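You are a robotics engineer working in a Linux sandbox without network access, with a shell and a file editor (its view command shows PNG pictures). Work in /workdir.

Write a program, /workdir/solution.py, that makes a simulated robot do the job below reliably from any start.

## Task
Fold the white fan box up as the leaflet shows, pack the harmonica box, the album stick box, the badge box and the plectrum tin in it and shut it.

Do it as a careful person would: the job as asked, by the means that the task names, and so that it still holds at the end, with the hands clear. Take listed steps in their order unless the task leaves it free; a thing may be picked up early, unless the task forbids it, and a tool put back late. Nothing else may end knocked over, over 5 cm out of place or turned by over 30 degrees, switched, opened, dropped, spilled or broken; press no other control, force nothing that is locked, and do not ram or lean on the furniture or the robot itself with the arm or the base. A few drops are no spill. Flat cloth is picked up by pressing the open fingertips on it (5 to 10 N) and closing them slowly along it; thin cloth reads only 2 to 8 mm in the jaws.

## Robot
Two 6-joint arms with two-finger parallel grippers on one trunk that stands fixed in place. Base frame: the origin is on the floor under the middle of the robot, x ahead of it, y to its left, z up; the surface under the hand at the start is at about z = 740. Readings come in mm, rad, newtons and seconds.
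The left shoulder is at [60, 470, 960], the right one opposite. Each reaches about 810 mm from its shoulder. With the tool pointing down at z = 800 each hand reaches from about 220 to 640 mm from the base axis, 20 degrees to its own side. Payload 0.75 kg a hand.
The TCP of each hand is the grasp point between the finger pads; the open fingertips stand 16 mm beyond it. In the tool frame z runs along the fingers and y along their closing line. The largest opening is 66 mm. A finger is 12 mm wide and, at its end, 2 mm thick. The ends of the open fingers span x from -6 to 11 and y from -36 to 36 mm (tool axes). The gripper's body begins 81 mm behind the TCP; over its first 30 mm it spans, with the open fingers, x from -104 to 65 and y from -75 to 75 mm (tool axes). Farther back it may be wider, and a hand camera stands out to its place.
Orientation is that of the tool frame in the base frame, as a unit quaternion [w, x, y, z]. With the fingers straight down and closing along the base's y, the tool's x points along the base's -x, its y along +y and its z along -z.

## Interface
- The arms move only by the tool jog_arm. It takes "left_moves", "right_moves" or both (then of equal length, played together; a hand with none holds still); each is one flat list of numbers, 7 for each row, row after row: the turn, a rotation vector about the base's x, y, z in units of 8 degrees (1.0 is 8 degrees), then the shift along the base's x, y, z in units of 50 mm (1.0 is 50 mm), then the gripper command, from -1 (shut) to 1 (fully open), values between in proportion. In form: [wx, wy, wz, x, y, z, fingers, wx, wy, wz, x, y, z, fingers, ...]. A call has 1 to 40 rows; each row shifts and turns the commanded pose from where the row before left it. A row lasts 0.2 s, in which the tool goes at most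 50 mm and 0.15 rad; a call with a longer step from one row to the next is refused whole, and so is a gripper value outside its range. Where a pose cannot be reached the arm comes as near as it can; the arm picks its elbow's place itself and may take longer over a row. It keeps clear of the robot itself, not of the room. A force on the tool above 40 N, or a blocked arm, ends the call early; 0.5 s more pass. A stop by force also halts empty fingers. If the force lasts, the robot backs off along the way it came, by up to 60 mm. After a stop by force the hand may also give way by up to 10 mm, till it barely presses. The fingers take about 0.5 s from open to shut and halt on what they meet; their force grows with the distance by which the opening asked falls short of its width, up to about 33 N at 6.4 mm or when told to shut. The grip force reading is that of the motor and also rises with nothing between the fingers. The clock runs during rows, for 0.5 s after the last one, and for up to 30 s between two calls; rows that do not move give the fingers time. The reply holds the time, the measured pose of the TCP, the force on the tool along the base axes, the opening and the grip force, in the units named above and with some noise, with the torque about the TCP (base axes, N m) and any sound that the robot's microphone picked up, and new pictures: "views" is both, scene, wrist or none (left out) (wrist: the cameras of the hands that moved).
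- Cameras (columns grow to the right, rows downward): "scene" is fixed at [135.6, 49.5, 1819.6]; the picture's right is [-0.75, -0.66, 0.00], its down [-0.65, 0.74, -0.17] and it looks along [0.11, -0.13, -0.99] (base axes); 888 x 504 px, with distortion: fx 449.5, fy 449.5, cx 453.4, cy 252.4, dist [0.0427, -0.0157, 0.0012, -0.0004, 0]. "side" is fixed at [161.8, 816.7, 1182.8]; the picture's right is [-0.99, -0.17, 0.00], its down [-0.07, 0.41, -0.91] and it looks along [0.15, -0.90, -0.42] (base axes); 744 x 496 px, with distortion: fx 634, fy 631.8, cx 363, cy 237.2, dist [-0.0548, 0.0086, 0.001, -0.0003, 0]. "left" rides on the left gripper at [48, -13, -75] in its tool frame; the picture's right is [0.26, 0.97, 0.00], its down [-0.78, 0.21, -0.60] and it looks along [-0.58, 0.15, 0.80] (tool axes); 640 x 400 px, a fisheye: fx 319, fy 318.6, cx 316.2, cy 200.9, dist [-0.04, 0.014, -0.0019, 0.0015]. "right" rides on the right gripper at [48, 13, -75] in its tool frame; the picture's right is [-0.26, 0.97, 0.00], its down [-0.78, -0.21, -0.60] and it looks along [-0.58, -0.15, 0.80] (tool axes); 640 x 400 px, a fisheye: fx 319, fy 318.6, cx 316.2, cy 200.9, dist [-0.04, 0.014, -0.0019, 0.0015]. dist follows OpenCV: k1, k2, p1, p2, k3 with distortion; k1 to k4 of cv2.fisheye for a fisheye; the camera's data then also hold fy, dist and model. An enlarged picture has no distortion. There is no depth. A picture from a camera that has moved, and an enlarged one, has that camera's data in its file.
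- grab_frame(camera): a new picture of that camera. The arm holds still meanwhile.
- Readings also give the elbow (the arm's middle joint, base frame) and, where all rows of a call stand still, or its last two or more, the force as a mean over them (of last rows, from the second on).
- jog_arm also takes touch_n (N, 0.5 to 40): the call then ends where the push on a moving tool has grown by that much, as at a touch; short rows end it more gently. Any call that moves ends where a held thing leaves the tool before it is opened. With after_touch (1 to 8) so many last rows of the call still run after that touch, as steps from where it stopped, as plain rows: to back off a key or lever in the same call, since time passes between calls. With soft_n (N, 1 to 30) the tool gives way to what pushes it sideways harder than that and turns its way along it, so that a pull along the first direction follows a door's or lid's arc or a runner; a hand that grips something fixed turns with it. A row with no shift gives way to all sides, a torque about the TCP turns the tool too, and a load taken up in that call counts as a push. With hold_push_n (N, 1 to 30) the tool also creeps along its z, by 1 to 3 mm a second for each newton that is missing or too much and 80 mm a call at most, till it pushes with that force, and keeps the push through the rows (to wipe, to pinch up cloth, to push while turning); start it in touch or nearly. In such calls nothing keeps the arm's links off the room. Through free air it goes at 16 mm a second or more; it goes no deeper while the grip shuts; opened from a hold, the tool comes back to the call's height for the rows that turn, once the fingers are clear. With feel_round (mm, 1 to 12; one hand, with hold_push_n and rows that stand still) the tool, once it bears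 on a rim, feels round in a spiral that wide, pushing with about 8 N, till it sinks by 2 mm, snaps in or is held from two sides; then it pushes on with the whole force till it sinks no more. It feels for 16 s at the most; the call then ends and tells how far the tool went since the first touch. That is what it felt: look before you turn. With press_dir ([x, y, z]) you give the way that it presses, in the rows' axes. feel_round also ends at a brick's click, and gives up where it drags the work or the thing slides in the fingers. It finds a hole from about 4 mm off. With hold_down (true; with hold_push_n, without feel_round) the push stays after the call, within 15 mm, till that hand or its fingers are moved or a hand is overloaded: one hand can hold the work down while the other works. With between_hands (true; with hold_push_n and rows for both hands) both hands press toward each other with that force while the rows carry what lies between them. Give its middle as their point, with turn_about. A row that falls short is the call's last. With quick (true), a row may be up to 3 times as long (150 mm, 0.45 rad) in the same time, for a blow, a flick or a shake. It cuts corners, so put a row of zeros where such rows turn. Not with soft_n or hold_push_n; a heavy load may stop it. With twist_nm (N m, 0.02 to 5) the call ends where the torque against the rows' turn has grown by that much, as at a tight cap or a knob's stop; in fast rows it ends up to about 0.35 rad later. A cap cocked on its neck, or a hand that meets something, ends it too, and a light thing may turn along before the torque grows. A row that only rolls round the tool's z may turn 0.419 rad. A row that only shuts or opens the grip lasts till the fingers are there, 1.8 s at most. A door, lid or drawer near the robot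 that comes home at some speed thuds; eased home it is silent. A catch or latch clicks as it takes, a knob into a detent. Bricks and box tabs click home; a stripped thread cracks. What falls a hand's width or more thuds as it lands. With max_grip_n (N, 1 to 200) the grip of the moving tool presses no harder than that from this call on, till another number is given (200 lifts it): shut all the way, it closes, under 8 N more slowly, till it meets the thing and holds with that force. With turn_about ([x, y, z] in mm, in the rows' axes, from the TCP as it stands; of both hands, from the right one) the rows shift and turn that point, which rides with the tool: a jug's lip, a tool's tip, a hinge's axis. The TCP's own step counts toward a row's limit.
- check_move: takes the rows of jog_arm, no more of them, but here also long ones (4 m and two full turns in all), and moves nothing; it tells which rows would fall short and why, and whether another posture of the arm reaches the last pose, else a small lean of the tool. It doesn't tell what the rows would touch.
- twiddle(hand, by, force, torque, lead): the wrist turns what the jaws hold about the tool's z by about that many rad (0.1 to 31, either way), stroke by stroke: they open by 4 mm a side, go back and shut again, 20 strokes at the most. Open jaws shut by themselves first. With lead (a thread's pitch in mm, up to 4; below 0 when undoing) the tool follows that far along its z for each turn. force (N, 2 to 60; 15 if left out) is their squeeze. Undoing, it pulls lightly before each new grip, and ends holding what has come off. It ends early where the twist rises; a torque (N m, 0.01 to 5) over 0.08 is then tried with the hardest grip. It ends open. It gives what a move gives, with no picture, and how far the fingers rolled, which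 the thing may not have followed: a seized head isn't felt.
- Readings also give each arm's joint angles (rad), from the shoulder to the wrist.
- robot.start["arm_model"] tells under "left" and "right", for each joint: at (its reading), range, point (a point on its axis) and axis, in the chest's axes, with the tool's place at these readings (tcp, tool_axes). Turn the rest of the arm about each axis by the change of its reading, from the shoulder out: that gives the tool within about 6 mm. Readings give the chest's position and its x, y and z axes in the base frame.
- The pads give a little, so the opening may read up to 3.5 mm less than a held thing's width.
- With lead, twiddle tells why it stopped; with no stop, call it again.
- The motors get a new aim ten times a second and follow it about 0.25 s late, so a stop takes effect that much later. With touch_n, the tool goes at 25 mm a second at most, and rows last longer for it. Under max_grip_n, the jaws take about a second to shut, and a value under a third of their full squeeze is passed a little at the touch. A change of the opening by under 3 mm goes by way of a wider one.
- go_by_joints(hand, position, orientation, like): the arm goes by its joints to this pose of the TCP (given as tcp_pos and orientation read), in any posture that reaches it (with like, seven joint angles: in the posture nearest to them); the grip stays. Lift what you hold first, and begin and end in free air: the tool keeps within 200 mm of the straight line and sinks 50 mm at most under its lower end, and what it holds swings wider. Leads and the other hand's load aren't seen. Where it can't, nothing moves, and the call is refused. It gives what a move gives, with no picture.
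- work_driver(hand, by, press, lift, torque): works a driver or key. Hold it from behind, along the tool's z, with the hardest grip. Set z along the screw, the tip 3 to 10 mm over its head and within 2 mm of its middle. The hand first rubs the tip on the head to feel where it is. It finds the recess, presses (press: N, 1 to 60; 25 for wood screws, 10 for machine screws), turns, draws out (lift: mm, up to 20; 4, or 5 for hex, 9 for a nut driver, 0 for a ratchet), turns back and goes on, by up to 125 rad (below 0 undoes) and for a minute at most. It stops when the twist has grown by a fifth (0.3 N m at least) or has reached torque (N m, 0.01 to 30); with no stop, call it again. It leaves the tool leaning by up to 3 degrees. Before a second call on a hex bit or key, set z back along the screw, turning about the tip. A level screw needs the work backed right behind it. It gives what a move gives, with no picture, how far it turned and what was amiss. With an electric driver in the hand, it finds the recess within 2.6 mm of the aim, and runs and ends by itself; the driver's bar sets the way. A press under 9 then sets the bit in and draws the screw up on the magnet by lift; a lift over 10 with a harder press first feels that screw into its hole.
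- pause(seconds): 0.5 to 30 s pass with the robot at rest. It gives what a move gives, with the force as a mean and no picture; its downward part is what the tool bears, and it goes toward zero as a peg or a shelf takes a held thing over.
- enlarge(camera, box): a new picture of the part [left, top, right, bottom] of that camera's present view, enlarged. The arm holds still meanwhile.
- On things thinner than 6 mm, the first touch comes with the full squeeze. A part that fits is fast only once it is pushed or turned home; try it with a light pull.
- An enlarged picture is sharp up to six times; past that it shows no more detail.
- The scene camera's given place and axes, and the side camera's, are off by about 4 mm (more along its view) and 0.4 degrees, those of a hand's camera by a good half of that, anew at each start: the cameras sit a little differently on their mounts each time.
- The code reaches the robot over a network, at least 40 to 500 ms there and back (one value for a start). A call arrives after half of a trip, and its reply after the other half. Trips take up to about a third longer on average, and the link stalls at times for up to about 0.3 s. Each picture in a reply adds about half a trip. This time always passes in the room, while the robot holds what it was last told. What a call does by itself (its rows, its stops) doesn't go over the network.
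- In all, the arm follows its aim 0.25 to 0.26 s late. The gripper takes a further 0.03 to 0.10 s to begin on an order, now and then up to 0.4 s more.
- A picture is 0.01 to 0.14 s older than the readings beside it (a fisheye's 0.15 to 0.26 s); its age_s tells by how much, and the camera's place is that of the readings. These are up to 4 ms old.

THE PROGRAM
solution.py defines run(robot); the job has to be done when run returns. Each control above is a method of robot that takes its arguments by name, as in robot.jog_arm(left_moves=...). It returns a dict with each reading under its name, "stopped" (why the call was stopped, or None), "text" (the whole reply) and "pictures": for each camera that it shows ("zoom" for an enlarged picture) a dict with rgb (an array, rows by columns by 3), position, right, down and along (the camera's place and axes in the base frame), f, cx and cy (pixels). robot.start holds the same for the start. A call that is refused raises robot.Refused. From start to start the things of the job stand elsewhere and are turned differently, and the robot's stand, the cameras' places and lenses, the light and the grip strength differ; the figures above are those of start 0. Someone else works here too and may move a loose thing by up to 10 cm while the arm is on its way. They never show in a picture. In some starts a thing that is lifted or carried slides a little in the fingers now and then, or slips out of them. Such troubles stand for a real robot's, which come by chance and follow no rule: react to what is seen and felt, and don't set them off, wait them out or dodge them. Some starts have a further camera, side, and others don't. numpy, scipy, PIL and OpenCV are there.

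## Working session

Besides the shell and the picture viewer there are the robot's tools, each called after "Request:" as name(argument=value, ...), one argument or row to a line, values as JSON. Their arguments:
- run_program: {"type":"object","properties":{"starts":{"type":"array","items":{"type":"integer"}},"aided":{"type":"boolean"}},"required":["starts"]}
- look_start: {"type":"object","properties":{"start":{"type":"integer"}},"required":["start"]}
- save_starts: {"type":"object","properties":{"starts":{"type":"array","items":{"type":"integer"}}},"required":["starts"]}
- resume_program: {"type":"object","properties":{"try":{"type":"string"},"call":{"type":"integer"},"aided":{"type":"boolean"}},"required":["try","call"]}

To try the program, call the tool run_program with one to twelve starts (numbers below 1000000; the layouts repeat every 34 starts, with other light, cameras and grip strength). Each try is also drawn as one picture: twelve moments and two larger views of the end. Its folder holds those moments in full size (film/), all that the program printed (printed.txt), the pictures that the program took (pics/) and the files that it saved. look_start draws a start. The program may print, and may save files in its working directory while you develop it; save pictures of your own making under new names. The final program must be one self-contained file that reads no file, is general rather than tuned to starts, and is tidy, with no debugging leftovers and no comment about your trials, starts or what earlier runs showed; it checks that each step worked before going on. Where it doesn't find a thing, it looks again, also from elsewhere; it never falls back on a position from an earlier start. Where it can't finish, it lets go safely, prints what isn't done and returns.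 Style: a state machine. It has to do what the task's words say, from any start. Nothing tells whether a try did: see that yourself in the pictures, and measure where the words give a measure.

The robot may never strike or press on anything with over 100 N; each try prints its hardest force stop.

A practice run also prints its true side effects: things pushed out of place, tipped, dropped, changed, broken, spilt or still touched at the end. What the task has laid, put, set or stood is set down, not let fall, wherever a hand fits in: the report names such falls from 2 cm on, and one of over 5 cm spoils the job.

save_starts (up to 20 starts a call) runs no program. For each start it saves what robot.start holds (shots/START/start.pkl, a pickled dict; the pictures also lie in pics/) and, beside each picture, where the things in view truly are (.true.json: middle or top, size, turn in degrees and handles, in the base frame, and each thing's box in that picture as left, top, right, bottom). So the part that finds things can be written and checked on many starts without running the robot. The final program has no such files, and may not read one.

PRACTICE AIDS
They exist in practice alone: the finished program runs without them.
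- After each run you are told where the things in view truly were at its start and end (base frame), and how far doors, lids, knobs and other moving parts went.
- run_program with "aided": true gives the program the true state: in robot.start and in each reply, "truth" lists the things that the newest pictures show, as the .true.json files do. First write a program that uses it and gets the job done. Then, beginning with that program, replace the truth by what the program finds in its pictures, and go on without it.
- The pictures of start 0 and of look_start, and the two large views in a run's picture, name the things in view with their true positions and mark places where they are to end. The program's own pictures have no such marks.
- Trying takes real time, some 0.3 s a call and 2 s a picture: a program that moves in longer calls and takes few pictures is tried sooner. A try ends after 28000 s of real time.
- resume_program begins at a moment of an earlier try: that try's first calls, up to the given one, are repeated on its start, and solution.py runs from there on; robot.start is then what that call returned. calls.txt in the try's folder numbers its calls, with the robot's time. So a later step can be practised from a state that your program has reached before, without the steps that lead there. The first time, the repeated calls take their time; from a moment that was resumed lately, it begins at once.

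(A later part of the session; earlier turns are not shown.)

Request:
run_program(
  starts=[5,23,29,1,8,13,21,28,30,10,22,25],
  aided=true,
)

```text
start 5: the program ran to its end; ended at 439 s after 265 calls; force stops 0; side effects: fan box front is still touched; fan box inner is still touched; picture: runs/062_start5/film.png
truly, at the start (base frame, mm): white fan box middle [362.0, -79.0, 750.0], turned 0.0 degrees; harmonica box middle [460.0, 323.0, 760.0], turned 176.0 degrees; white fan box inside top [362.0, -77.0, 752.0], turned 0.0 degrees; album stick box middle [418.0, -374.0, 758.0], turned -84.0 degrees; badge box middle [479.0, -387.0, 758.0], turned -78.0 degrees; plectrum tin middle [297.0, 362.0, 758.0], turned -168.0 degrees; white fan box wall top middle [362.0, -205.0, 750.0], turned to -0.0 degrees (shut 90.0, open 0.0); white fan box front wall middle [362.0, -176.0, 750.0], turned to -0.0 degrees (shut 90.0, open 0.0); white fan box inner wall middle [362.0, -233.0, 750.0], turned to -0.0 degrees (shut 90.0, open 0.0); white fan box right front ear middle [477.0, -176.0, 750.0], turned to -0.0 degrees (shut 90.0, open 0.0); white fan box right side middle [477.0, -79.0, 750.0], turned to 0.0 degrees (shut 90.0, open 0.0); white fan box left front ear middle [247.0, -176.0, 750.0], turned to -0.0 degrees (shut 90.0, open 0.0); box leaflet middle [633.0, -77.0, 873.0], turned -94.0 degrees; packing project board middle [347.0, -20.0, 744.0], turned -90.0 degrees; white fan box left side middle [247.0, -79.0, 750.0], turned to 0.0 degrees (shut 90.0, open 0.0); white fan box left lid wing middle [258.0, 114.0, 750.0], turned to 0.0 degrees (shut 90.0, open 0.0)
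truly, at the end (base frame, mm): white fan box middle [29.0, -235.0, 943.0], turned 83.0 degrees; harmonica box middle [460.0, 323.0, 760.0], turned 176.0 degrees; white fan box inside top [27.0, -235.0, 944.0], turned 83.0 degrees; album stick box middle [418.0, -374.0, 758.0], turned -84.0 degrees; badge box middle [479.0, -387.0, 758.0], turned -77.0 degrees; plectrum tin middle [297.0, 362.0, 758.0], turned -168.0 degrees; white fan box inner wall middle [78.0, -239.0, 985.0], turned to 87.3 degrees (shut 90.0, open 0.0); white fan box front wall middle [100.0, -243.0, 973.0], turned to 86.4 degrees (shut 90.0, open 0.0); white fan box wall top middle [98.0, -241.0, 1001.0], turned to 48.2 degrees (shut 90.0, open 0.0); white fan box right front ear middle [102.0, -181.0, 972.0], turned to 89.2 degrees (shut 90.0, open 0.0); white fan box left front ear middle [88.0, -303.0, 977.0], turned to 89.2 degrees (shut 90.0, open 0.0); white fan box right side middle [38.0, -144.0, 965.0], turned to 86.6 degrees (shut 90.0, open 0.0); white fan box left side middle [17.0, -324.0, 972.0], turned to 86.6 degrees (shut 90.0, open 0.0); white fan box back wall middle [-68.0, -224.0, 936.0], turned to -3.4 degrees (shut 90.0, open 0.0); white fan box right back ear middle [-51.0, -156.0, 962.0], turned to 48.8 degrees (shut 90.0, open 0.0); white fan box left back ear middle [-69.0, -294.0, 967.0], turned to 43.7 degrees (shut 90.0, open 0.0)
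truly, parts that move: white fan box wall top turns from 90 (shut) to 0 (open) degrees: -0 at the start, -0.2 to 98.5 on the way, 48.2 at the end; white fan box front wall turns from 90 (shut) to 0 (open) degrees: -0 at the start, -0.1 to 99.4 on the way, 86.4 at the end; white fan box inner wall turns from 90 (shut) to 0 (open) degrees: -0 at the start, -0.3 to 114.6 on the way, 87.3 at the end; white fan box right front ear turns from 90 (shut) to 0 (open) degrees: -0 at the start, -0 to 137.2 on the way, 89.2 at the end; white fan box right side turns from 90 (shut) to 0 (open) degrees: 0 at the start, 0 to 90.1 on the way, 86.6 at the end; white fan box left front ear turns from 90 (shut) to 0 (open) degrees: -0 at the start, -1.1 to 137.1 on the way, 89.2 at the end; white fan box left side turns from 90 (shut) to 0 (open) degrees: 0 at the start, 0 to 91.6 on the way, 86.6 at the end; white fan box left lid wing turns from 90 (shut) to 0 (open) degrees: 0 at the start, 0 to 1.4 on the way, 1.4 at the end
front: still flat: ['front']
roll: the front wall has sprung open again
roll: the box is not to be seen
clear: the box is not to be seen
clear: the box is not to be seen
clear: the box is not to be seen
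clear: the box is not to be seen
clear: the box is not to be seen
clear: the box is not to be seen
clear: the box is not to be seen
clear: the box is not to be seen
Not done: the box is not fully folded (stopped at 'clear'), not packed and not shut.

start 23: the program ran to its end; ended at 721 s after 367 calls; force stops 0; side effects: none; picture: runs/062_start23/film.png
truly, at the start (base frame, mm): white fan box middle [462.0, -179.0, 750.0], turned 0.0 degrees; harmonica box middle [470.0, 288.0, 758.0], turned -5.0 degrees; white fan box inside top [462.0, -177.0, 752.0], turned 0.0 degrees; album stick box middle [329.0, -416.0, 758.0], turned -64.0 degrees; badge box middle [547.0, -461.0, 758.0], turned 28.0 degrees; plectrum tin middle [308.0, 112.0, 758.0], turned 107.0 degrees; white fan box left front ear middle [347.0, -276.0, 750.0], turned to -0.0 degrees (shut 90.0, open 0.0); white fan box wall top middle [462.0, -305.0, 750.0], turned to 0.0 degrees (shut 90.0, open 0.0); white fan box inner wall middle [462.0, -333.0, 750.0], turned to 0.0 degrees (shut 90.0, open 0.0); white fan box front wall middle [462.0, -276.0, 750.0], turned to -0.0 degrees (shut 90.0, open 0.0); white fan box left side middle [347.0, -179.0, 750.0], turned to -0.0 degrees (shut 90.0, open 0.0); white fan box left lid wing middle [358.0, 14.0, 750.0], turned to 0.0 degrees (shut 90.0, open 0.0); white fan box right front ear middle [576.0, -276.0, 750.0], turned to -0.0 degrees (shut 90.0, open 0.0); white fan box left back ear middle [347.0, -82.0, 750.0], turned to 0.0 degrees (shut 90.0, open 0.0); packing project board middle [447.0, -120.0, 744.0], turned -90.0 degrees; white fan box right side middle [577.0, -179.0, 750.0], turned to -0.0 degrees (shut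 90.0, open 0.0)
truly, at the end (base frame, mm): white fan box middle [402.0, -103.0, 750.0], turned 2.0 degrees; harmonica box middle [408.0, -56.0, 763.0], turned 3.0 degrees; white fan box inside top [402.0, -101.0, 752.0], turned 2.0 degrees; album stick box middle [400.0, -123.0, 761.0], turned 92.0 degrees; badge box middle [352.0, -119.0, 761.0], turned 3.0 degrees; plectrum tin middle [454.0, -124.0, 761.0], turned 11.0 degrees; white fan box left side middle [313.0, -106.0, 776.0], turned to 89.2 degrees (shut 90.0, open 0.0); white fan box left lid wing middle [317.0, -102.0, 783.0], turned to 87.8 degrees (shut 90.0, open 0.0); white fan box left front ear middle [344.0, -173.0, 776.0], turned to 89.6 degrees (shut 90.0, open 0.0); white fan box wall top middle [404.0, -171.0, 802.0], turned to 86.2 degrees (shut 90.0, open 0.0); white fan box left back ear middle [339.0, -37.0, 776.0], turned to 89.5 degrees (shut 90.0, open 0.0); white fan box lid flap middle [404.0, -163.0, 782.0], turned to 87.7 degrees (shut 90.0, open 0.0); white fan box front wall middle [405.0, -175.0, 776.0], turned to 89.4 degrees (shut 90.0, open 0.0); white fan box inner wall middle [404.0, -167.0, 777.0], turned to 93.0 degrees (shut 90.0, open 0.0); white fan box lid middle [402.0, -96.0, 802.0], turned to 91.9 degrees (shut 90.0, open 0.0); white fan box back wall middle [399.0, -30.0, 776.0], turned to 87.5 degrees (shut 90.0, open 0.0)
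truly, parts that move: white fan box left front ear turns from 90 (shut) to 0 (open) degrees: -0 at the start, -1.3 to 133.8 on the way, 89.6 at the end; white fan box wall top turns from 90 (shut) to 0 (open) degrees: 0 at the start, 0 to 98.3 on the way, 86.2 at the end; white fan box inner wall turns from 90 (shut) to 0 (open) degrees: 0 at the start, -0.4 to 100.2 on the way, 93 at the end; white fan box front wall turns from 90 (shut) to 0 (open) degrees: -0 at the start, -0 to 98.7 on the way, 89.4 at the end; white fan box left side turns from 90 (shut) to 0 (open) degrees: -0 at the start, -0 to 90.4 on the way, 89.2 at the end; white fan box left lid wing turns from 90 (shut) to 0 (open) degrees: 0 at the start, 0 to 89.9 on the way, 87.8 at the end; white fan box right front ear turns from 90 (shut) to 0 (open) degrees: -0 at the start, -0.5 to 133.5 on the way, 89.6 at the end; white fan box left back ear turns from 90 (shut) to 0 (open) degrees: 0 at the start, -1.4 to 172 on the way, 89.5 at the end
The box is folded, packed and shut.

start 29: the program ran to its end; ended at 711 s after 345 calls; force stops 0; side effects: none; picture: runs/062_start29/film.png
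truly, at the start (base frame, mm): white fan box middle [369.0, -29.0, 750.0], turned 0.0 degrees; harmonica box middle [414.0, 364.0, 760.0], turned -91.0 degrees; white fan box inside top [369.0, -27.0, 752.0], turned 0.0 degrees; album stick box middle [248.0, -231.0, 758.0], turned -94.0 degrees; badge box middle [270.0, -334.0, 758.0], turned -105.0 degrees; plectrum tin middle [503.0, 360.0, 758.0], turned -153.0 degrees; white fan box inner wall middle [369.0, -183.0, 750.0], turned to -0.0 degrees (shut 90.0, open 0.0); white fan box wall top middle [369.0, -155.0, 750.0], turned to -0.0 degrees (shut 90.0, open 0.0); white fan box front wall middle [369.0, -126.0, 750.0], turned to -0.0 degrees (shut 90.0, open 0.0); white fan box right front ear middle [484.0, -126.0, 750.0], turned to -0.0 degrees (shut 90.0, open 0.0); white fan box left front ear middle [255.0, -126.0, 750.0], turned to -0.0 degrees (shut 90.0, open 0.0); white fan box left lid wing middle [265.0, 163.0, 750.0], turned to 0.0 degrees (shut 90.0, open 0.0); white fan box lid middle [369.0, 160.0, 750.0], turned to 0.0 degrees (shut 90.0, open 0.0); white fan box lid flap middle [369.0, 248.0, 750.0], turned to 0.0 degrees (shut 90.0, open 0.0); white fan box back wall middle [369.0, 68.0, 750.0], turned to -0.0 degrees (shut 90.0, open 0.0); white fan box left back ear middle [254.0, 68.0, 750.0], turned to 0.0 degrees (shut 90.0, open 0.0)
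truly, at the end (base frame, mm): white fan box middle [383.0, -82.0, 750.0], turned 0.0 degrees; harmonica box middle [388.0, -41.0, 763.0], turned 179.0 degrees; white fan box inside top [383.0, -81.0, 752.0], turned 0.0 degrees; album stick box middle [383.0, -103.0, 761.0], turned -91.0 degrees; badge box middle [332.0, -93.0, 761.0], turned -90.0 degrees; plectrum tin middle [440.0, -104.0, 761.0], turned 54.0 degrees; white fan box left front ear middle [323.0, -151.0, 776.0], turned to 89.6 degrees (shut 90.0, open 0.0); white fan box left side middle [294.0, -82.0, 776.0], turned to 89.2 degrees (shut 90.0, open 0.0); white fan box left lid wing middle [298.0, -78.0, 783.0], turned to 87.8 degrees (shut 90.0, open 0.0); white fan box wall top middle [383.0, -151.0, 802.0], turned to 84.3 degrees (shut 90.0, open 0.0); white fan box front wall middle [383.0, -154.0, 776.0], turned to 89.5 degrees (shut 90.0, open 0.0); white fan box lid flap middle [383.0, -143.0, 781.0], turned to 87.5 degrees (shut 90.0, open 0.0); white fan box inner wall middle [383.0, -147.0, 777.0], turned to 94.9 degrees (shut 90.0, open 0.0); white fan box left back ear middle [323.0, -14.0, 776.0], turned to 89.6 degrees (shut 90.0, open 0.0); white fan box lid middle [383.0, -75.0, 802.0], turned to 92.2 degrees (shut 90.0, open 0.0); white fan box right front ear middle [443.0, -151.0, 776.0], turned to 89.6 degrees (shut 90.0, open 0.0)
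truly, parts that move: white fan box inner wall turns from 90 (shut) to 0 (open) degrees: -0 at the start, -0.5 to 100.4 on the way, 94.9 at the end; white fan box wall top turns from 90 (shut) to 0 (open) degrees: -0 at the start, -0 to 98.1 on the way, 84.3 at the end; white fan box front wall turns from 90 (shut) to 0 (open) degrees: -0 at the start, -0 to 98.6 on the way, 89.5 at the end; white fan box right front ear turns from 90 (shut) to 0 (open) degrees: -0 at the start, -0.1 to 135.6 on the way, 89.6 at the end; white fan box left front ear turns from 90 (shut) to 0 (open) degrees: -0 at the start, -1 to 135.3 on the way, 89.6 at the end; white fan box left lid wing turns from 90 (shut) to 0 (open) degrees: 0 at the start, 0 to 89.9 on the way, 87.8 at the end; white fan box lid turns from 90 (shut) to 0 (open) degrees: 0 at the start, -1.1 to 92.2 on the way, 92.2 at the end; white fan box lid flap turns from 90 (shut) to 0 (open) degrees: 0 at the start, 0 to 129.7 on the way, 87.5 at the end
The box is folded, packed and shut.

start 1: the program ran to its end; ended at 730 s after 400 calls; force stops 0; side effects: none; picture: runs/062_start1/film.png
truly, at the start (base frame, mm): white fan box middle [462.0, -129.0, 750.0], turned 0.0 degrees; harmonica box middle [525.0, 288.0, 760.0], turned -65.0 degrees; white fan box inside top [462.0, -127.0, 752.0], turned 0.0 degrees; album stick box middle [393.0, -467.0, 758.0], turned 175.0 degrees; badge box middle [477.0, -469.0, 758.0], turned 97.0 degrees; plectrum tin middle [439.0, 218.0, 758.0], turned -100.0 degrees; white fan box left lid wing middle [358.0, 64.0, 750.0], turned to 0.0 degrees (shut 90.0, open 0.0); white fan box left back ear middle [347.0, -32.0, 750.0], turned to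 0.0 degrees (shut 90.0, open 0.0); white fan box left front ear middle [347.0, -226.0, 750.0], turned to -0.0 degrees (shut 90.0, open 0.0); white fan box inner wall middle [462.0, -283.0, 750.0], turned to -0.0 degrees (shut 90.0, open 0.0); white fan box lid middle [462.0, 60.0, 750.0], turned to 0.0 degrees (shut 90.0, open 0.0); white fan box wall top middle [462.0, -255.0, 750.0], turned to -0.0 degrees (shut 90.0, open 0.0); white fan box front wall middle [462.0, -226.0, 750.0], turned to -0.0 degrees (shut 90.0, open 0.0); white fan box lid flap middle [462.0, 148.0, 750.0], turned to 0.0 degrees (shut 90.0, open 0.0); white fan box back wall middle [462.0, -32.0, 750.0], turned to -0.0 degrees (shut 90.0, open 0.0); white fan box left side middle [347.0, -129.0, 750.0], turned to 0.0 degrees (shut 90.0, open 0.0)
truly, at the end (base frame, mm): white fan box middle [405.0, -100.0, 750.0], turned 2.0 degrees; harmonica box middle [408.0, -56.0, 763.0], turned 2.0 degrees; white fan box inside top [405.0, -98.0, 752.0], turned 2.0 degrees; album stick box middle [404.0, -122.0, 761.0], turned -89.0 degrees; badge box middle [358.0, -117.0, 761.0], turned 92.0 degrees; plectrum tin middle [455.0, -118.0, 761.0], turned 43.0 degrees; white fan box left side middle [316.0, -102.0, 776.0], turned to 89.2 degrees (shut 90.0, open 0.0); white fan box left lid wing middle [320.0, -98.0, 782.0], turned to 87.8 degrees (shut 90.0, open 0.0); white fan box left front ear middle [347.0, -170.0, 776.0], turned to 89.6 degrees (shut 90.0, open 0.0); white fan box wall top middle [407.0, -168.0, 802.0], turned to 80.9 degrees (shut 90.0, open 0.0); white fan box left back ear middle [342.0, -33.0, 776.0], turned to 89.7 degrees (shut 90.0, open 0.0); white fan box lid flap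 middle [407.0, -160.0, 781.0], turned to 87.4 degrees (shut 90.0, open 0.0); white fan box front wall middle [407.0, -172.0, 776.0], turned to 89.5 degrees (shut 90.0, open 0.0); white fan box inner wall middle [407.0, -164.0, 777.0], turned to 98.2 degrees (shut 90.0, open 0.0); white fan box lid middle [405.0, -93.0, 802.0], turned to 92.3 degrees (shut 90.0, open 0.0); white fan box back wall middle [403.0, -27.0, 776.0], turned to 87.5 degrees (shut 90.0, open 0.0)
truly, parts that move: white fan box left lid wing turns from 90 (shut) to 0 (open) degrees: 0 at the start, 0 to 90.3 on the way, 87.8 at the end; white fan box left back ear turns from 90 (shut) to 0 (open) degrees: 0 at the start, -1.1 to 172 on the way, 89.7 at the end; white fan box left front ear turns from 90 (shut) to 0 (open) degrees: -0 at the start, -1.1 to 134.8 on the way, 89.6 at the end; white fan box inner wall turns from 90 (shut) to 0 (open) degrees: -0 at the start, -0.3 to 100.5 on the way, 98.2 at the end; white fan box lid turns from 90 (shut) to 0 (open) degrees: 0 at the start, -1.2 to 92.3 on the way, 92.3 at the end; white fan box wall top turns from 90 (shut) to 0 (open) degrees: -0 at the start, -0 to 98.3 on the way, 80.9 at the end; white fan box front wall turns from 90 (shut) to 0 (open) degrees: -0 at the start, -0 to 98.6 on the way, 89.5 at the end; white fan box lid flap turns from 90 (shut) to 0 (open) degrees: 0 at the start, 0 to 121.4 on the way, 87.4 at the end
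clear: the plectrum tin is not squarely between the fingers
pack: the plectrum tin does not lie where it should
The box is folded, packed and shut.

start 8: the program ran to its end; ended at 696 s after 367 calls; force stops 0; side effects: none; picture: runs/062_start8/film.png
truly, at the start (base frame, mm): white fan box middle [512.0, -179.0, 750.0], turned 0.0 degrees; harmonica box middle [522.0, 289.0, 758.0], turned 171.0 degrees; white fan box inside top [512.0, -177.0, 752.0], turned 0.0 degrees; album stick box middle [380.0, -358.0, 758.0], turned -97.0 degrees; badge box middle [624.0, -425.0, 758.0], turned 52.0 degrees; plectrum tin middle [510.0, 194.0, 758.0], turned -61.0 degrees; white fan box left front ear middle [397.0, -276.0, 750.0], turned to -0.0 degrees (shut 90.0, open 0.0); white fan box inner wall middle [512.0, -333.0, 750.0], turned to 0.0 degrees (shut 90.0, open 0.0); white fan box wall top middle [512.0, -305.0, 750.0], turned to -0.0 degrees (shut 90.0, open 0.0); white fan box front wall middle [512.0, -276.0, 750.0], turned to -0.0 degrees (shut 90.0, open 0.0); white fan box left side middle [397.0, -179.0, 750.0], turned to 0.0 degrees (shut 90.0, open 0.0); white fan box left lid wing middle [408.0, 14.0, 750.0], turned to 0.0 degrees (shut 90.0, open 0.0); white fan box right front ear middle [626.0, -276.0, 750.0], turned to -0.0 degrees (shut 90.0, open 0.0); white fan box left back ear middle [397.0, -82.0, 750.0], turned to 0.0 degrees (shut 90.0, open 0.0); packing project board middle [497.0, -120.0, 744.0], turned -90.0 degrees; white fan box lid flap middle [512.0, 98.0, 750.0], turned to 0.0 degrees (shut 90.0, open 0.0)
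truly, at the end (base frame, mm): white fan box middle [399.0, -101.0, 750.0], turned 2.0 degrees; harmonica box middle [406.0, -55.0, 763.0], turned -178.0 degrees; white fan box inside top [399.0, -100.0, 752.0], turned 2.0 degrees; album stick box middle [396.0, -123.0, 761.0], turned -89.0 degrees; badge box middle [346.0, -116.0, 761.0], turned 92.0 degrees; plectrum tin middle [444.0, -120.0, 761.0], turned 100.0 degrees; white fan box left side middle [310.0, -104.0, 776.0], turned to 89.3 degrees (shut 90.0, open 0.0); white fan box left lid wing middle [314.0, -100.0, 782.0], turned to 87.9 degrees (shut 90.0, open 0.0); white fan box left front ear middle [341.0, -172.0, 776.0], turned to 89.6 degrees (shut 90.0, open 0.0); white fan box wall top middle [401.0, -170.0, 802.0], turned to 83.1 degrees (shut 90.0, open 0.0); white fan box left back ear middle [337.0, -35.0, 776.0], turned to 89.6 degrees (shut 90.0, open 0.0); white fan box front wall middle [401.0, -173.0, 776.0], turned to 89.5 degrees (shut 90.0, open 0.0); white fan box lid flap middle [401.0, -162.0, 779.0], turned to 86.8 degrees (shut 90.0, open 0.0); white fan box inner wall middle [401.0, -166.0, 777.0], turned to 96.1 degrees (shut 90.0, open 0.0); white fan box lid middle [399.0, -94.0, 801.0], turned to 92.9 degrees (shut 90.0, open 0.0); white fan box back wall middle [397.0, -29.0, 776.0], turned to 87.5 degrees (shut 90.0, open 0.0)
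truly, parts that move: white fan box left front ear turns from 90 (shut) to 0 (open) degrees: -0 at the start, -1 to 133.4 on the way, 89.6 at the end; white fan box inner wall turns from 90 (shut) to 0 (open) degrees: 0 at the start, -0.2 to 109.8 on the way, 96.1 at the end; white fan box wall top turns from 90 (shut) to 0 (open) degrees: -0 at the start, -0 to 98.2 on the way, 83.1 at the end; white fan box front wall turns from 90 (shut) to 0 (open) degrees: -0 at the start, -0 to 97.7 on the way, 89.5 at the end; white fan box left side turns from 90 (shut) to 0 (open) degrees: 0 at the start, 0 to 91.7 on the way, 89.3 at the end; white fan box left lid wing turns from 90 (shut) to 0 (open) degrees: 0 at the start, 0 to 89.9 on the way, 87.9 at the end; white fan box right front ear turns from 90 (shut) to 0 (open) degrees: -0 at the start, -0.8 to 133.3 on the way, 89.6 at the end; white fan box left back ear turns from 90 (shut) to 0 (open) degrees: 0 at the start, -0.9 to 172 on the way, 89.6 at the end
The box is folded, packed and shut.

start 13: the program ran to its end; ended at 668 s after 331 calls; force stops 0; side effects: none; picture: runs/062_start13/film.png
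truly, at the start (base frame, mm): white fan box middle [462.0, -29.0, 750.0], turned 0.0 degrees; harmonica box middle [492.0, 347.0, 760.0], turned 39.0 degrees; white fan box inside top [462.0, -27.0, 752.0], turned 0.0 degrees; album stick box middle [362.0, -380.0, 755.0], turned -3.0 degrees; badge box middle [488.0, -351.0, 758.0], turned 129.0 degrees; plectrum tin middle [309.0, 256.0, 758.0], turned -173.0 degrees; white fan box left front ear middle [347.0, -126.0, 750.0], turned to -0.0 degrees (shut 90.0, open 0.0); white fan box left side middle [347.0, -29.0, 750.0], turned to 0.0 degrees (shut 90.0, open 0.0); white fan box wall top middle [462.0, -155.0, 750.0], turned to -0.0 degrees (shut 90.0, open 0.0); white fan box front wall middle [462.0, -126.0, 750.0], turned to -0.0 degrees (shut 90.0, open 0.0); white fan box inner wall middle [462.0, -183.0, 750.0], turned to 0.0 degrees (shut 90.0, open 0.0); white fan box left back ear middle [348.0, 68.0, 750.0], turned to 0.0 degrees (shut 90.0, open 0.0); white fan box left lid wing middle [358.0, 164.0, 750.0], turned to 0.0 degrees (shut 90.0, open 0.0); packing project board middle [447.0, 30.0, 744.0], turned -90.0 degrees; white fan box back wall middle [462.0, 68.0, 750.0], turned to -0.0 degrees (shut 90.0, open 0.0); white fan box right front ear middle [576.0, -126.0, 750.0], turned to -0.0 degrees (shut 90.0, open 0.0)
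truly, at the end (base frame, mm): white fan box middle [404.0, -86.0, 750.0], turned 0.0 degrees; harmonica box middle [492.0, 347.0, 760.0], turned 39.0 degrees; white fan box inside top [404.0, -84.0, 752.0], turned 0.0 degrees; album stick box middle [361.0, -382.0, 754.0], turned -1.0 degrees; badge box middle [488.0, -351.0, 758.0], turned 129.0 degrees; plectrum tin middle [309.0, 256.0, 758.0], turned -173.0 degrees; white fan box left lid wing middle [301.0, 107.0, 751.0], turned to 1.2 degrees (shut 90.0, open 0.0); white fan box left front ear middle [344.0, -154.0, 777.0], turned to 89.6 degrees (shut 90.0, open 0.0); white fan box left side middle [315.0, -85.0, 776.0], turned to 88.7 degrees (shut 90.0, open 0.0); white fan box wall top middle [404.0, -154.0, 802.0], turned to 80.5 degrees (shut 90.0, open 0.0); white fan box front wall middle [404.0, -157.0, 776.0], turned to 89.5 degrees (shut 90.0, open 0.0); white fan box inner wall middle [404.0, -150.0, 777.0], turned to 98.6 degrees (shut 90.0, open 0.0); white fan box left back ear middle [343.0, -19.0, 777.0], turned to 93.5 degrees (shut 90.0, open 0.0); white fan box lid flap middle [405.0, 191.0, 751.0], turned to 0.0 degrees (shut 90.0, open 0.0); white fan box lid middle [405.0, 104.0, 750.0], turned to -0.0 degrees (shut 90.0, open 0.0); white fan box right front ear middle [464.0, -154.0, 777.0], turned to 89.6 degrees (shut 90.0, open 0.0)
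truly, parts that move: white fan box left front ear turns from 90 (shut) to 0 (open) degrees: -0 at the start, -1.1 to 137.4 on the way, 89.6 at the end; white fan box left side turns from 90 (shut) to 0 (open) degrees: 0 at the start, 0 to 90.4 on the way, 88.7 at the end; white fan box wall top turns from 90 (shut) to 0 (open) degrees: -0 at the start, -0 to 98.3 on the way, 80.5 at the end; white fan box front wall turns from 90 (shut) to 0 (open) degrees: -0 at the start, -0 to 99.1 on the way, 89.5 at the end; white fan box inner wall turns from 90 (shut) to 0 (open) degrees: 0 at the start, -0.6 to 100.5 on the way, 98.6 at the end; white fan box left back ear turns from 90 (shut) to 0 (open) degrees: 0 at the start, -1.1 to 172 on the way, 93.5 at the end; white fan box left lid wing turns from 90 (shut) to 0 (open) degrees: 0 at the start, 0 to 1.4 on the way, 1.2 at the end; white fan box back wall turns from 90 (shut) to 0 (open) degrees: -0 at the start, -0.2 to 0.2 on the way, -0 at the end
wings: still flat: [('wing', 1)]
wings: the fingertip does not get under the edge
wings: the fingertip does not get under the edge
wings: the fingertip does not get under the edge
Not done: the box is not fully folded (stopped at 'wings'), not packed and not shut.

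start 21: the program ran to its end; ended at 698 s after 362 calls; force stops 0; side effects: none; picture: runs/062_start21/film.png
truly, at the start (base frame, mm): white fan box middle [357.0, -28.0, 750.0], turned 1.0 degrees; harmonica box middle [319.0, 362.0, 760.0], turned 78.0 degrees; white fan box inside top [357.0, -26.0, 752.0], turned 1.0 degrees; album stick box middle [313.0, -282.0, 758.0], turned 146.0 degrees; badge box middle [396.0, -375.0, 756.0], turned 165.0 degrees; plectrum tin middle [401.0, 426.0, 758.0], turned 108.0 degrees; white fan box inner wall middle [359.0, -182.0, 750.0], turned to 0.0 degrees (shut 90.0, open 0.0); white fan box wall top middle [359.0, -154.0, 750.0], turned to -0.0 degrees (shut 90.0, open 0.0); white fan box front wall middle [358.0, -125.0, 750.0], turned to -0.0 degrees (shut 90.0, open 0.0); white fan box right front ear middle [473.0, -124.0, 750.0], turned to -0.0 degrees (shut 90.0, open 0.0); white fan box left front ear middle [244.0, -127.0, 750.0], turned to -0.0 degrees (shut 90.0, open 0.0); white fan box lid middle [355.0, 162.0, 750.0], turned to 0.0 degrees (shut 90.0, open 0.0); white fan box back wall middle [356.0, 70.0, 750.0], turned to -0.0 degrees (shut 90.0, open 0.0); white fan box left lid wing middle [251.0, 163.0, 750.0], turned to 0.0 degrees (shut 90.0, open 0.0); white fan box left back ear middle [241.0, 68.0, 750.0], turned to 0.0 degrees (shut 90.0, open 0.0); white fan box right side middle [472.0, -26.0, 750.0], turned to 0.0 degrees (shut 90.0, open 0.0)
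truly, at the end (base frame, mm): white fan box middle [396.0, -84.0, 750.0], turned 1.0 degrees; harmonica box middle [398.0, -41.0, 763.0], turned 1.0 degrees; white fan box inside top [396.0, -82.0, 752.0], turned 1.0 degrees; album stick box middle [393.0, -104.0, 761.0], turned -90.0 degrees; badge box middle [348.0, -98.0, 761.0], turned -180.0 degrees; plectrum tin middle [448.0, -102.0, 761.0], turned -48.0 degrees; white fan box left front ear middle [337.0, -153.0, 776.0], turned to 89.6 degrees (shut 90.0, open 0.0); white fan box left side middle [307.0, -85.0, 776.0], turned to 89.5 degrees (shut 90.0, open 0.0); white fan box left lid wing middle [311.0, -81.0, 781.0], turned to 88.3 degrees (shut 90.0, open 0.0); white fan box wall top middle [397.0, -152.0, 802.0], turned to 81.4 degrees (shut 90.0, open 0.0); white fan box front wall middle [397.0, -156.0, 776.0], turned to 89.5 degrees (shut 90.0, open 0.0); white fan box inner wall middle [397.0, -149.0, 777.0], turned to 97.7 degrees (shut 90.0, open 0.0); white fan box lid flap middle [397.0, -144.0, 778.0], turned to 86.2 degrees (shut 90.0, open 0.0); white fan box left back ear middle [334.0, -17.0, 776.0], turned to 89.7 degrees (shut 90.0, open 0.0); white fan box lid middle [396.0, -77.0, 800.0], turned to 93.6 degrees (shut 90.0, open 0.0); packing project board middle [341.0, 31.0, 744.0], turned -89.0 degrees
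truly, parts that move: white fan box inner wall turns from 90 (shut) to 0 (open) degrees: 0 at the start, -0.5 to 99.7 on the way, 97.7 at the end; white fan box wall top turns from 90 (shut) to 0 (open) degrees: -0 at the start, -0 to 98.3 on the way, 81.4 at the end; white fan box front wall turns from 90 (shut) to 0 (open) degrees: -0 at the start, -0 to 98.4 on the way, 89.5 at the end; white fan box right front ear turns from 90 (shut) to 0 (open) degrees: -0 at the start, -0.1 to 136.5 on the way, 89.6 at the end; white fan box left front ear turns from 90 (shut) to 0 (open) degrees: -0 at the start, -0.9 to 136.2 on the way, 89.6 at the end; white fan box lid turns from 90 (shut) to 0 (open) degrees: 0 at the start, -0.9 to 93.6 on the way, 93.6 at the end; white fan box back wall turns from 90 (shut) to 0 (open) degrees: -0 at the start, -0.2 to 90.6 on the way, 87 at the end; white fan box left lid wing turns from 90 (shut) to 0 (open) degrees: 0 at the start, 0 to 90 on the way, 88.3 at the end
The box is folded, packed and shut.

start 28: the program ran to its end; ended at 595 s after 351 calls; force stops 0; side effects: none; picture: runs/062_start28/film.png
truly, at the start (base frame, mm): white fan box middle [408.0, -24.0, 750.0], turned 0.0 degrees; harmonica box middle [401.0, 333.0, 760.0], turned 58.0 degrees; white fan box inside top [408.0, -23.0, 752.0], turned 0.0 degrees; album stick box middle [417.0, -374.0, 755.0], turned 179.0 degrees; badge box middle [482.0, -309.0, 758.0], turned 76.0 degrees; plectrum tin middle [246.0, 251.0, 758.0], turned -91.0 degrees; white fan box left front ear middle [293.0, -122.0, 750.0], turned to -0.0 degrees (shut 90.0, open 0.0); white fan box wall top middle [408.0, -150.0, 750.0], turned to -0.0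 degrees (shut 90.0, open 0.0); white fan box front wall middle [408.0, -122.0, 750.0], turned to -0.0 degrees (shut 90.0, open 0.0); white fan box inner wall middle [408.0, -179.0, 750.0], turned to 0.0 degrees (shut 90.0, open 0.0); white fan box left side middle [293.0, -24.0, 750.0], turned to 0.0 degrees (shut 90.0, open 0.0); white fan box left back ear middle [293.0, 73.0, 750.0], turned to 0.0 degrees (shut 90.0, open 0.0); packing project board middle [393.0, 34.0, 744.0], turned -90.0 degrees; white fan box left lid wing middle [304.0, 168.0, 750.0], turned to 0.0 degrees (shut 90.0, open 0.0); white fan box right front ear middle [522.0, -122.0, 750.0], turned to -0.0 degrees (shut 90.0, open 0.0); white fan box back wall middle [408.0, 73.0, 750.0], turned to -0.0 degrees (shut 90.0, open 0.0)
truly, at the end (base frame, mm): white fan box middle [400.0, -74.0, 750.0], turned 2.0 degrees; harmonica box middle [419.0, 203.0, 760.0], turned -90.0 degrees; white fan box inside top [400.0, -73.0, 752.0], turned 2.0 degrees; album stick box middle [417.0, -376.0, 754.0], turned 180.0 degrees; badge box middle [482.0, -309.0, 758.0], turned 76.0 degrees; plectrum tin middle [246.0, 250.0, 758.0], turned -91.0 degrees; white fan box left lid wing middle [309.0, 101.0, 810.0], turned to 88.4 degrees (shut 90.0, open 0.0); white fan box left front ear middle [343.0, -145.0, 775.0], turned to 89.6 degrees (shut 90.0, open 0.0); white fan box left side middle [312.0, -77.0, 776.0], turned to 91.5 degrees (shut 90.0, open 0.0); white fan box lid flap middle [391.0, 179.0, 832.0], turned to 45.5 degrees (shut 90.0, open 0.0); white fan box wall top middle [402.0, -143.0, 802.0], turned to 84.0 degrees (shut 90.0, open 0.0); white fan box lid middle [394.0, 108.0, 791.0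], turned to -1.2 degrees (shut 90.0, open 0.0); white fan box front wall middle [403.0, -146.0, 776.0], turned to 89.5 degrees (shut 90.0, open 0.0); white fan box inner wall middle [402.0, -139.0, 777.0], turned to 95.1 degrees (shut 90.0, open 0.0); white fan box left back ear middle [338.0, -9.0, 775.0], turned to 92.4 degrees (shut 90.0, open 0.0); packing project board middle [393.0, 34.0, 744.0], turned -90.0 degrees
truly, parts that move: white fan box left front ear turns from 90 (shut) to 0 (open) degrees: -0 at the start, -1.1 to 139.8 on the way, 89.6 at the end; white fan box wall top turns from 90 (shut) to 0 (open) degrees: -0 at the start, -0 to 97.5 on the way, 84 at the end; white fan box front wall turns from 90 (shut) to 0 (open) degrees: -0 at the start, -0 to 101.3 on the way, 89.5 at the end; white fan box inner wall turns from 90 (shut) to 0 (open) degrees: 0 at the start, -0.2 to 108.9 on the way, 95.1 at the end; white fan box left side turns from 90 (shut) to 0 (open) degrees: 0 at the start, 0 to 91.6 on the way, 91.5 at the end; white fan box left back ear turns from 90 (shut) to 0 (open) degrees: 0 at the start, -1.1 to 172 on the way, 92.4 at the end; white fan box left lid wing turns from 90 (shut) to 0 (open) degrees: 0 at the start, 0 to 89.7 on the way, 88.4 at the end; white fan box right front ear turns from 90 (shut) to 0 (open) degrees: -0 at the start, -0.2 to 140 on the way, 89.6 at the end
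pack: the left hand is not where it was sent
pack: the harmonica box is not to be seen
pack: the harmonica box is not to be seen
pack: the harmonica box is not to be seen
pack: the harmonica box is not to be seen
pack: the harmonica box is not to be seen
pack: the harmonica box is not to be seen
pack: the harmonica box is not to be seen
pack: the harmonica box is not to be seen
pack: the harmonica box is not to be seen
Not done: the box is folded but not fully packed, and not shut.

start 30: the program ran to its end; ended at 566 s after 275 calls; force stops 1, the hardest at 41 N; side effects: fan box front is still touched; fan box inner is still touched; picture: runs/062_start30/film.png
truly, at the start (base frame, mm): white fan box middle [412.0, -29.0, 750.0], turned 0.0 degrees; harmonica box middle [320.0, 434.0, 759.0], turned -13.0 degrees; white fan box inside top [412.0, -27.0, 752.0], turned 0.0 degrees; album stick box middle [431.0, -280.0, 758.0], turned -8.0 degrees; badge box middle [433.0, -347.0, 758.0], turned -155.0 degrees; plectrum tin middle [493.0, 309.0, 758.0], turned 148.0 degrees; white fan box left lid wing middle [308.0, 164.0, 750.0], turned to 0.0 degrees (shut 90.0, open 0.0); white fan box left front ear middle [297.0, -126.0, 750.0], turned to -0.0 degrees (shut 90.0, open 0.0); white fan box left back ear middle [298.0, 68.0, 750.0], turned to 0.0 degrees (shut 90.0, open 0.0); white fan box lid middle [412.0, 161.0, 750.0], turned to 0.0 degrees (shut 90.0, open 0.0); white fan box wall top middle [412.0, -155.0, 750.0], turned to 0.0 degrees (shut 90.0, open 0.0); white fan box inner wall middle [412.0, -183.0, 750.0], turned to 0.0 degrees (shut 90.0, open 0.0); white fan box front wall middle [412.0, -126.0, 750.0], turned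 to -0.0 degrees (shut 90.0, open 0.0); white fan box back wall middle [412.0, 69.0, 750.0], turned to -0.0 degrees (shut 90.0, open 0.0); white fan box lid flap middle [412.0, 248.0, 750.0], turned to 0.0 degrees (shut 90.0, open 0.0); white fan box left side middle [297.0, -29.0, 750.0], turned to -0.0 degrees (shut 90.0, open 0.0)
truly, at the end (base frame, mm): white fan box middle [27.0, -239.0, 944.0], turned 84.0 degrees; harmonica box middle [320.0, 437.0, 759.0], turned -12.0 degrees; white fan box inside top [25.0, -238.0, 946.0], turned 84.0 degrees; album stick box middle [299.0, -318.0, 758.0], turned 0.0 degrees; badge box middle [433.0, -347.0, 758.0], turned -155.0 degrees; plectrum tin middle [493.0, 310.0, 758.0], turned 148.0 degrees; white fan box inner wall middle [76.0, -239.0, 989.0], turned to 90.8 degrees (shut 90.0, open 0.0); white fan box front wall middle [99.0, -243.0, 976.0], turned to 84.1 degrees (shut 90.0, open 0.0); white fan box wall top middle [97.0, -240.0, 1004.0], turned to 41.8 degrees (shut 90.0, open 0.0); white fan box right front ear middle [99.0, -182.0, 970.0], turned to 89.1 degrees (shut 90.0, open 0.0); white fan box left front ear middle [87.0, -302.0, 982.0], turned to 89.1 degrees (shut 90.0, open 0.0); white fan box right side middle [34.0, -147.0, 961.0], turned to 88.1 degrees (shut 90.0, open 0.0); white fan box left side middle [16.0, -325.0, 978.0], turned to 88.1 degrees (shut 90.0, open 0.0); white fan box back wall middle [-70.0, -230.0, 936.0], turned to -1.3 degrees (shut 90.0, open 0.0); white fan box right back ear middle [-56.0, -159.0, 957.0], turned to 45.4 degrees (shut 90.0, open 0.0); white fan box left back ear middle [-70.0, -298.0, 970.0], turned to 43.1 degrees (shut 90.0, open 0.0)
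truly, parts that move: white fan box left lid wing turns from 90 (shut) to 0 (open) degrees: 0 at the start, 0 to 0.7 on the way, 0.6 at the end; white fan box left front ear turns from 90 (shut) to 0 (open) degrees: -0 at the start, -1.3 to 150.3 on the way, 89.1 at the end; white fan box left back ear turns from 90 (shut) to 0 (open) degrees: 0 at the start, -1.3 to 56.3 on the way, 43.1 at the end; white fan box lid turns from 90 (shut) to 0 (open) degrees: 0 at the start, -0.1 to 0 on the way, -0 at the end; white fan box wall top turns from 90 (shut) to 0 (open) degrees: 0 at the start, 0 to 98.3 on the way, 41.8 at the end; white fan box inner wall turns from 90 (shut) to 0 (open) degrees: 0 at the start, -0.7 to 117.6 on the way, 90.8 at the end; white fan box front wall turns from 90 (shut) to 0 (open) degrees: -0 at the start, -0 to 100 on the way, 84.1 at the end; white fan box back wall turns from 90 (shut) to 0 (open) degrees: -0 at the start, -1.3 to 0.2 on the way, -1.3 at the end
roll: the front wall has sprung open again
roll: stopped in row 6 (right hand): the force on the tool passed its limit at 41 N (the readings are from after the stop); the commanded pose is now the measured one
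roll: the box is not to be seen
clear: the box is not to be seen
clear: the box is not to be seen
clear: the box is not to be seen
clear: the box is not to be seen
clear: the box is not to be seen
clear: the box is not to be seen
clear: the box is not to be seen
clear: the box is not to be seen
Not done: the box is not fully folded (stopped at 'clear'), not packed and not shut.

start 10: the program ran to its end; ended at 948 s after 444 calls; force stops 0; side effects: none; picture: runs/062_start10/film.png
truly, at the start (base frame, mm): white fan box middle [412.0, -79.0, 750.0], turned 0.0 degrees; harmonica box middle [516.0, 343.0, 760.0], turned 159.0 degrees; white fan box inside top [412.0, -77.0, 752.0], turned 0.0 degrees; album stick box middle [450.0, -363.0, 758.0], turned 125.0 degrees; badge box middle [258.0, -253.0, 758.0], turned 36.0 degrees; plectrum tin middle [316.0, 269.0, 758.0], turned 77.0 degrees; white fan box wall top middle [412.0, -205.0, 750.0], turned to -0.0 degrees (shut 90.0, open 0.0); white fan box front wall middle [412.0, -176.0, 750.0], turned to -0.0 degrees (shut 90.0, open 0.0); white fan box inner wall middle [412.0, -233.0, 750.0], turned to -0.0 degrees (shut 90.0, open 0.0); white fan box left front ear middle [297.0, -176.0, 750.0], turned to -0.0 degrees (shut 90.0, open 0.0); white fan box left side middle [297.0, -79.0, 750.0], turned to 0.0 degrees (shut 90.0, open 0.0); white fan box right front ear middle [526.0, -176.0, 750.0], turned to -0.0 degrees (shut 90.0, open 0.0); white fan box left lid wing middle [308.0, 114.0, 750.0], turned to 0.0 degrees (shut 90.0, open 0.0); white fan box left back ear middle [298.0, 18.0, 750.0], turned to 0.0 degrees (shut 90.0, open 0.0); packing project board middle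 [397.0, -20.0, 744.0], turned -90.0 degrees; white fan box right side middle [527.0, -79.0, 750.0], turned to 0.0 degrees (shut 90.0, open 0.0)
truly, at the end (base frame, mm): white fan box middle [398.0, -81.0, 750.0], turned -3.0 degrees; harmonica box middle [516.0, 343.0, 760.0], turned 159.0 degrees; white fan box inside top [398.0, -79.0, 752.0], turned -3.0 degrees; album stick box middle [450.0, -363.0, 758.0], turned 125.0 degrees; badge box middle [258.0, -253.0, 758.0], turned 36.0 degrees; plectrum tin middle [316.0, 269.0, 758.0], turned 77.0 degrees; white fan box left front ear middle [335.0, -146.0, 776.0], turned to 89.6 degrees (shut 90.0, open 0.0); white fan box left lid wing middle [304.0, 117.0, 751.0], turned to 0.5 degrees (shut 90.0, open 0.0); white fan box left side middle [309.0, -76.0, 776.0], turned to 91.0 degrees (shut 90.0, open 0.0); white fan box wall top middle [394.0, -149.0, 802.0], turned to 86.6 degrees (shut 90.0, open 0.0); white fan box front wall middle [394.0, -153.0, 776.0], turned to 89.5 degrees (shut 90.0, open 0.0); white fan box inner wall middle [394.0, -145.0, 777.0], turned to 92.6 degrees (shut 90.0, open 0.0); white fan box left back ear middle [334.0, 11.0, 776.0], turned to 44.8 degrees (shut 90.0, open 0.0); white fan box lid flap middle [412.0, 196.0, 751.0], turned to 0.0 degrees (shut 90.0, open 0.0); white fan box lid middle [407.0, 108.0, 750.0], turned to -0.0 degrees (shut 90.0, open 0.0); white fan box right front ear middle [454.0, -152.0, 777.0], turned to 89.6 degrees (shut 90.0, open 0.0)
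truly, parts that move: white fan box wall top turns from 90 (shut) to 0 (open) degrees: -0 at the start, -0 to 98.2 on the way, 86.6 at the end; white fan box front wall turns from 90 (shut) to 0 (open) degrees: -0 at the start, -0 to 101.5 on the way, 89.5 at the end; white fan box inner wall turns from 90 (shut) to 0 (open) degrees: -0 at the start, -0.7 to 100.6 on the way, 92.6 at the end; white fan box left front ear turns from 90 (shut) to 0 (open) degrees: -0 at the start, -0.8 to 138.2 on the way, 89.6 at the end; white fan box left side turns from 90 (shut) to 0 (open) degrees: 0 at the start, 0 to 91.3 on the way, 91 at the end; white fan box right front ear turns from 90 (shut) to 0 (open) degrees: -0 at the start, -0 to 139 on the way, 89.6 at the end; white fan box left lid wing turns from 90 (shut) to 0 (open) degrees: 0 at the start, 0 to 0.7 on the way, 0.5 at the end; white fan box left back ear turns from 90 (shut) to 0 (open) degrees: 0 at the start, -0.9 to 58.6 on the way, 44.8 at the end
roll: the front wall has sprung open again
roll: the front wall has sprung open again
roll: the front wall has sprung open again
roll: the front wall has sprung open again
roll: the front wall has sprung open again
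roll: the front wall has sprung open again
roll: the front wall has sprung open again
Not done: the box is not fully folded (stopped at 'roll'), not packed and not shut.

start 22: the program ran to its end; ended at 626 s after 330 calls; force stops 0; side effects: none; picture: runs/062_start22/film.png
truly, at the start (base frame, mm): white fan box middle [402.0, -114.0, 750.0], turned 0.0 degrees; harmonica box middle [552.0, 266.0, 760.0], turned 145.0 degrees; white fan box inside top [402.0, -112.0, 752.0], turned 0.0 degrees; album stick box middle [401.0, -459.0, 757.0], turned 98.0 degrees; badge box middle [332.0, -411.0, 758.0], turned 34.0 degrees; plectrum tin middle [392.0, 359.0, 755.0], turned 112.0 degrees; white fan box left lid wing middle [300.0, 79.0, 750.0], turned to 0.0 degrees (shut 90.0, open 0.0); white fan box front wall middle [401.0, -211.0, 750.0], turned to -0.0 degrees (shut 90.0, open 0.0); white fan box wall top middle [401.0, -240.0, 750.0], turned to 0.0 degrees (shut 90.0, open 0.0); white fan box lid middle [403.0, 75.0, 750.0], turned to 0.0 degrees (shut 90.0, open 0.0); white fan box inner wall middle [400.0, -268.0, 750.0], turned to 0.0 degrees (shut 90.0, open 0.0); white fan box left front ear middle [286.0, -210.0, 750.0], turned to -0.0 degrees (shut 90.0, open 0.0); white fan box lid flap middle [404.0, 163.0, 750.0], turned to 0.0 degrees (shut 90.0, open 0.0); white fan box left back ear middle [288.0, -16.0, 750.0], turned to 0.0 degrees (shut 90.0, open 0.0); white fan box left side middle [287.0, -113.0, 750.0], turned to -0.0 degrees (shut 90.0, open 0.0); white fan box back wall middle [403.0, -17.0, 750.0], turned to -0.0 degrees (shut 90.0, open 0.0)
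truly, at the end (base frame, mm): white fan box middle [398.0, -104.0, 750.0], turned 0.0 degrees; harmonica box middle [402.0, -61.0, 763.0], turned 180.0 degrees; white fan box inside top [398.0, -102.0, 752.0], turned 0.0 degrees; album stick box middle [394.0, -125.0, 761.0], turned -91.0 degrees; badge box middle [348.0, -116.0, 761.0], turned 1.0 degrees; plectrum tin middle [446.0, -118.0, 761.0], turned -18.0 degrees; white fan box left side middle [309.0, -104.0, 776.0], turned to 89.2 degrees (shut 90.0, open 0.0); white fan box left lid wing middle [313.0, -100.0, 783.0], turned to 87.8 degrees (shut 90.0, open 0.0); white fan box left front ear middle [339.0, -172.0, 776.0], turned to 89.6 degrees (shut 90.0, open 0.0); white fan box wall top middle [399.0, -172.0, 802.0], turned to 86.5 degrees (shut 90.0, open 0.0); white fan box lid flap middle [399.0, -164.0, 781.0], turned to 87.6 degrees (shut 90.0, open 0.0); white fan box left back ear middle [337.0, -36.0, 776.0], turned to 89.5 degrees (shut 90.0, open 0.0); white fan box front wall middle [399.0, -176.0, 776.0], turned to 89.4 degrees (shut 90.0, open 0.0); white fan box inner wall middle [399.0, -168.0, 777.0], turned to 92.7 degrees (shut 90.0, open 0.0); white fan box lid middle [398.0, -97.0, 802.0], turned to 92.1 degrees (shut 90.0, open 0.0); packing project board middle [387.0, -55.0, 744.0], turned -90.0 degrees
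truly, parts that move: white fan box left lid wing turns from 90 (shut) to 0 (open) degrees: 0 at the start, 0 to 89.5 on the way, 87.8 at the end; white fan box front wall turns from 90 (shut) to 0 (open) degrees: -0 at the start, -0 to 99.7 on the way, 89.4 at the end; white fan box wall top turns from 90 (shut) to 0 (open) degrees: 0 at the start, 0 to 98.3 on the way, 86.5 at the end; white fan box lid turns from 90 (shut) to 0 (open) degrees: 0 at the start, -1 to 92.1 on the way, 92.1 at the end; white fan box inner wall turns from 90 (shut) to 0 (open) degrees: 0 at the start, -0.4 to 101.2 on the way, 92.7 at the end; white fan box left front ear turns from 90 (shut) to 0 (open) degrees: -0 at the start, -1.3 to 134.5 on the way, 89.6 at the end; white fan box lid flap turns from 90 (shut) to 0 (open) degrees: 0 at the start, 0 to 127.6 on the way, 87.6 at the end; white fan box left back ear turns from 90 (shut) to 0 (open) degrees: 0 at the start, -1.3 to 172 on the way, 89.5 at the end
The box is folded, packed and shut.

start 25: the program ran to its end; ended at 635 s after 342 calls; force stops 0; side effects: none; picture: runs/062_start25/film.png
truly, at the start (base frame, mm): white fan box middle [462.0, -29.0, 750.0], turned 0.0 degrees; harmonica box middle [415.0, 435.0, 759.0], turned 15.0 degrees; white fan box inside top [462.0, -27.0, 752.0], turned 0.0 degrees; album stick box middle [569.0, -282.0, 758.0], turned 175.0 degrees; badge box middle [438.0, -307.0, 758.0], turned -65.0 degrees; plectrum tin middle [337.0, 299.0, 758.0], turned -14.0 degrees; white fan box left lid wing middle [358.0, 164.0, 750.0], turned to 0.0 degrees (shut 90.0, open 0.0); white fan box left back ear middle [348.0, 68.0, 750.0], turned to 0.0 degrees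 (shut 90.0, open 0.0); white fan box lid middle [462.0, 161.0, 750.0], turned to 0.0 degrees (shut 90.0, open 0.0); white fan box left front ear middle [347.0, -126.0, 750.0], turned to -0.0 degrees (shut 90.0, open 0.0); white fan box back wall middle [462.0, 69.0, 750.0], turned to -0.0 degrees (shut 90.0, open 0.0); white fan box left side middle [347.0, -29.0, 750.0], turned to 0.0 degrees (shut 90.0, open 0.0); packing project board middle [447.0, 30.0, 744.0], turned -90.0 degrees; white fan box lid flap middle [462.0, 248.0, 750.0], turned to 0.0 degrees (shut 90.0, open 0.0); white fan box wall top middle [462.0, -155.0, 750.0], turned to -0.0 degrees (shut 90.0, open 0.0); white fan box inner wall middle [462.0, -183.0, 750.0], turned to 0.0 degrees (shut 90.0, open 0.0)
truly, at the end (base frame, mm): white fan box middle [404.0, -80.0, 750.0], turned 0.0 degrees; harmonica box middle [407.0, -35.0, 763.0], turned 0.0 degrees; white fan box inside top [404.0, -78.0, 752.0], turned 0.0 degrees; album stick box middle [401.0, -100.0, 761.0], turned -90.0 degrees; badge box middle [354.0, -92.0, 761.0], turned -90.0 degrees; plectrum tin middle [456.0, -100.0, 761.0], turned -162.0 degrees; white fan box left front ear middle [344.0, -148.0, 776.0], turned to 89.6 degrees (shut 90.0, open 0.0); white fan box left side middle [314.0, -80.0, 776.0], turned to 89.2 degrees (shut 90.0, open 0.0); white fan box left lid wing middle [318.0, -76.0, 783.0], turned to 87.8 degrees (shut 90.0, open 0.0); white fan box wall top middle [404.0, -148.0, 802.0], turned to 84.2 degrees (shut 90.0, open 0.0); white fan box lid flap middle [404.0, -140.0, 782.0], turned to 87.7 degrees (shut 90.0, open 0.0); white fan box front wall middle [404.0, -152.0, 776.0], turned to 89.5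 degrees (shut 90.0, open 0.0); white fan box inner wall middle [404.0, -144.0, 777.0], turned to 94.9 degrees (shut 90.0, open 0.0); white fan box left back ear middle [342.0, -12.0, 776.0], turned to 89.6 degrees (shut 90.0, open 0.0); white fan box lid middle [404.0, -73.0, 802.0], turned to 92.0 degrees (shut 90.0, open 0.0); white fan box back wall middle [403.0, -7.0, 776.0], turned to 87.5 degrees (shut 90.0, open 0.0)
truly, parts that move: white fan box left lid wing turns from 90 (shut) to 0 (open) degrees: 0 at the start, 0 to 89.9 on the way, 87.8 at the end; white fan box left back ear turns from 90 (shut) to 0 (open) degrees: 0 at the start, -0.8 to 172 on the way, 89.6 at the end; white fan box lid turns from 90 (shut) to 0 (open) degrees: 0 at the start, -2.4 to 92 on the way, 92 at the end; white fan box left front ear turns from 90 (shut) to 0 (open) degrees: -0 at the start, -0.8 to 136.6 on the way, 89.6 at the end; white fan box back wall turns from 90 (shut) to 0 (open) degrees: -0 at the start, -0.2 to 90.6 on the way, 87.5 at the end; white fan box left side turns from 90 (shut) to 0 (open) degrees: 0 at the start, 0 to 90 on the way, 89.2 at the end; white fan box lid flap turns from 90 (shut) to 0 (open) degrees: 0 at the start, 0 to 124.9 on the way, 87.7 at the end; white fan box wall top turns from 90 (shut) to 0 (open) degrees: -0 at the start, -0 to 97.7 on the way, 84.2 at the end
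The box is folded, packed and shut.
```

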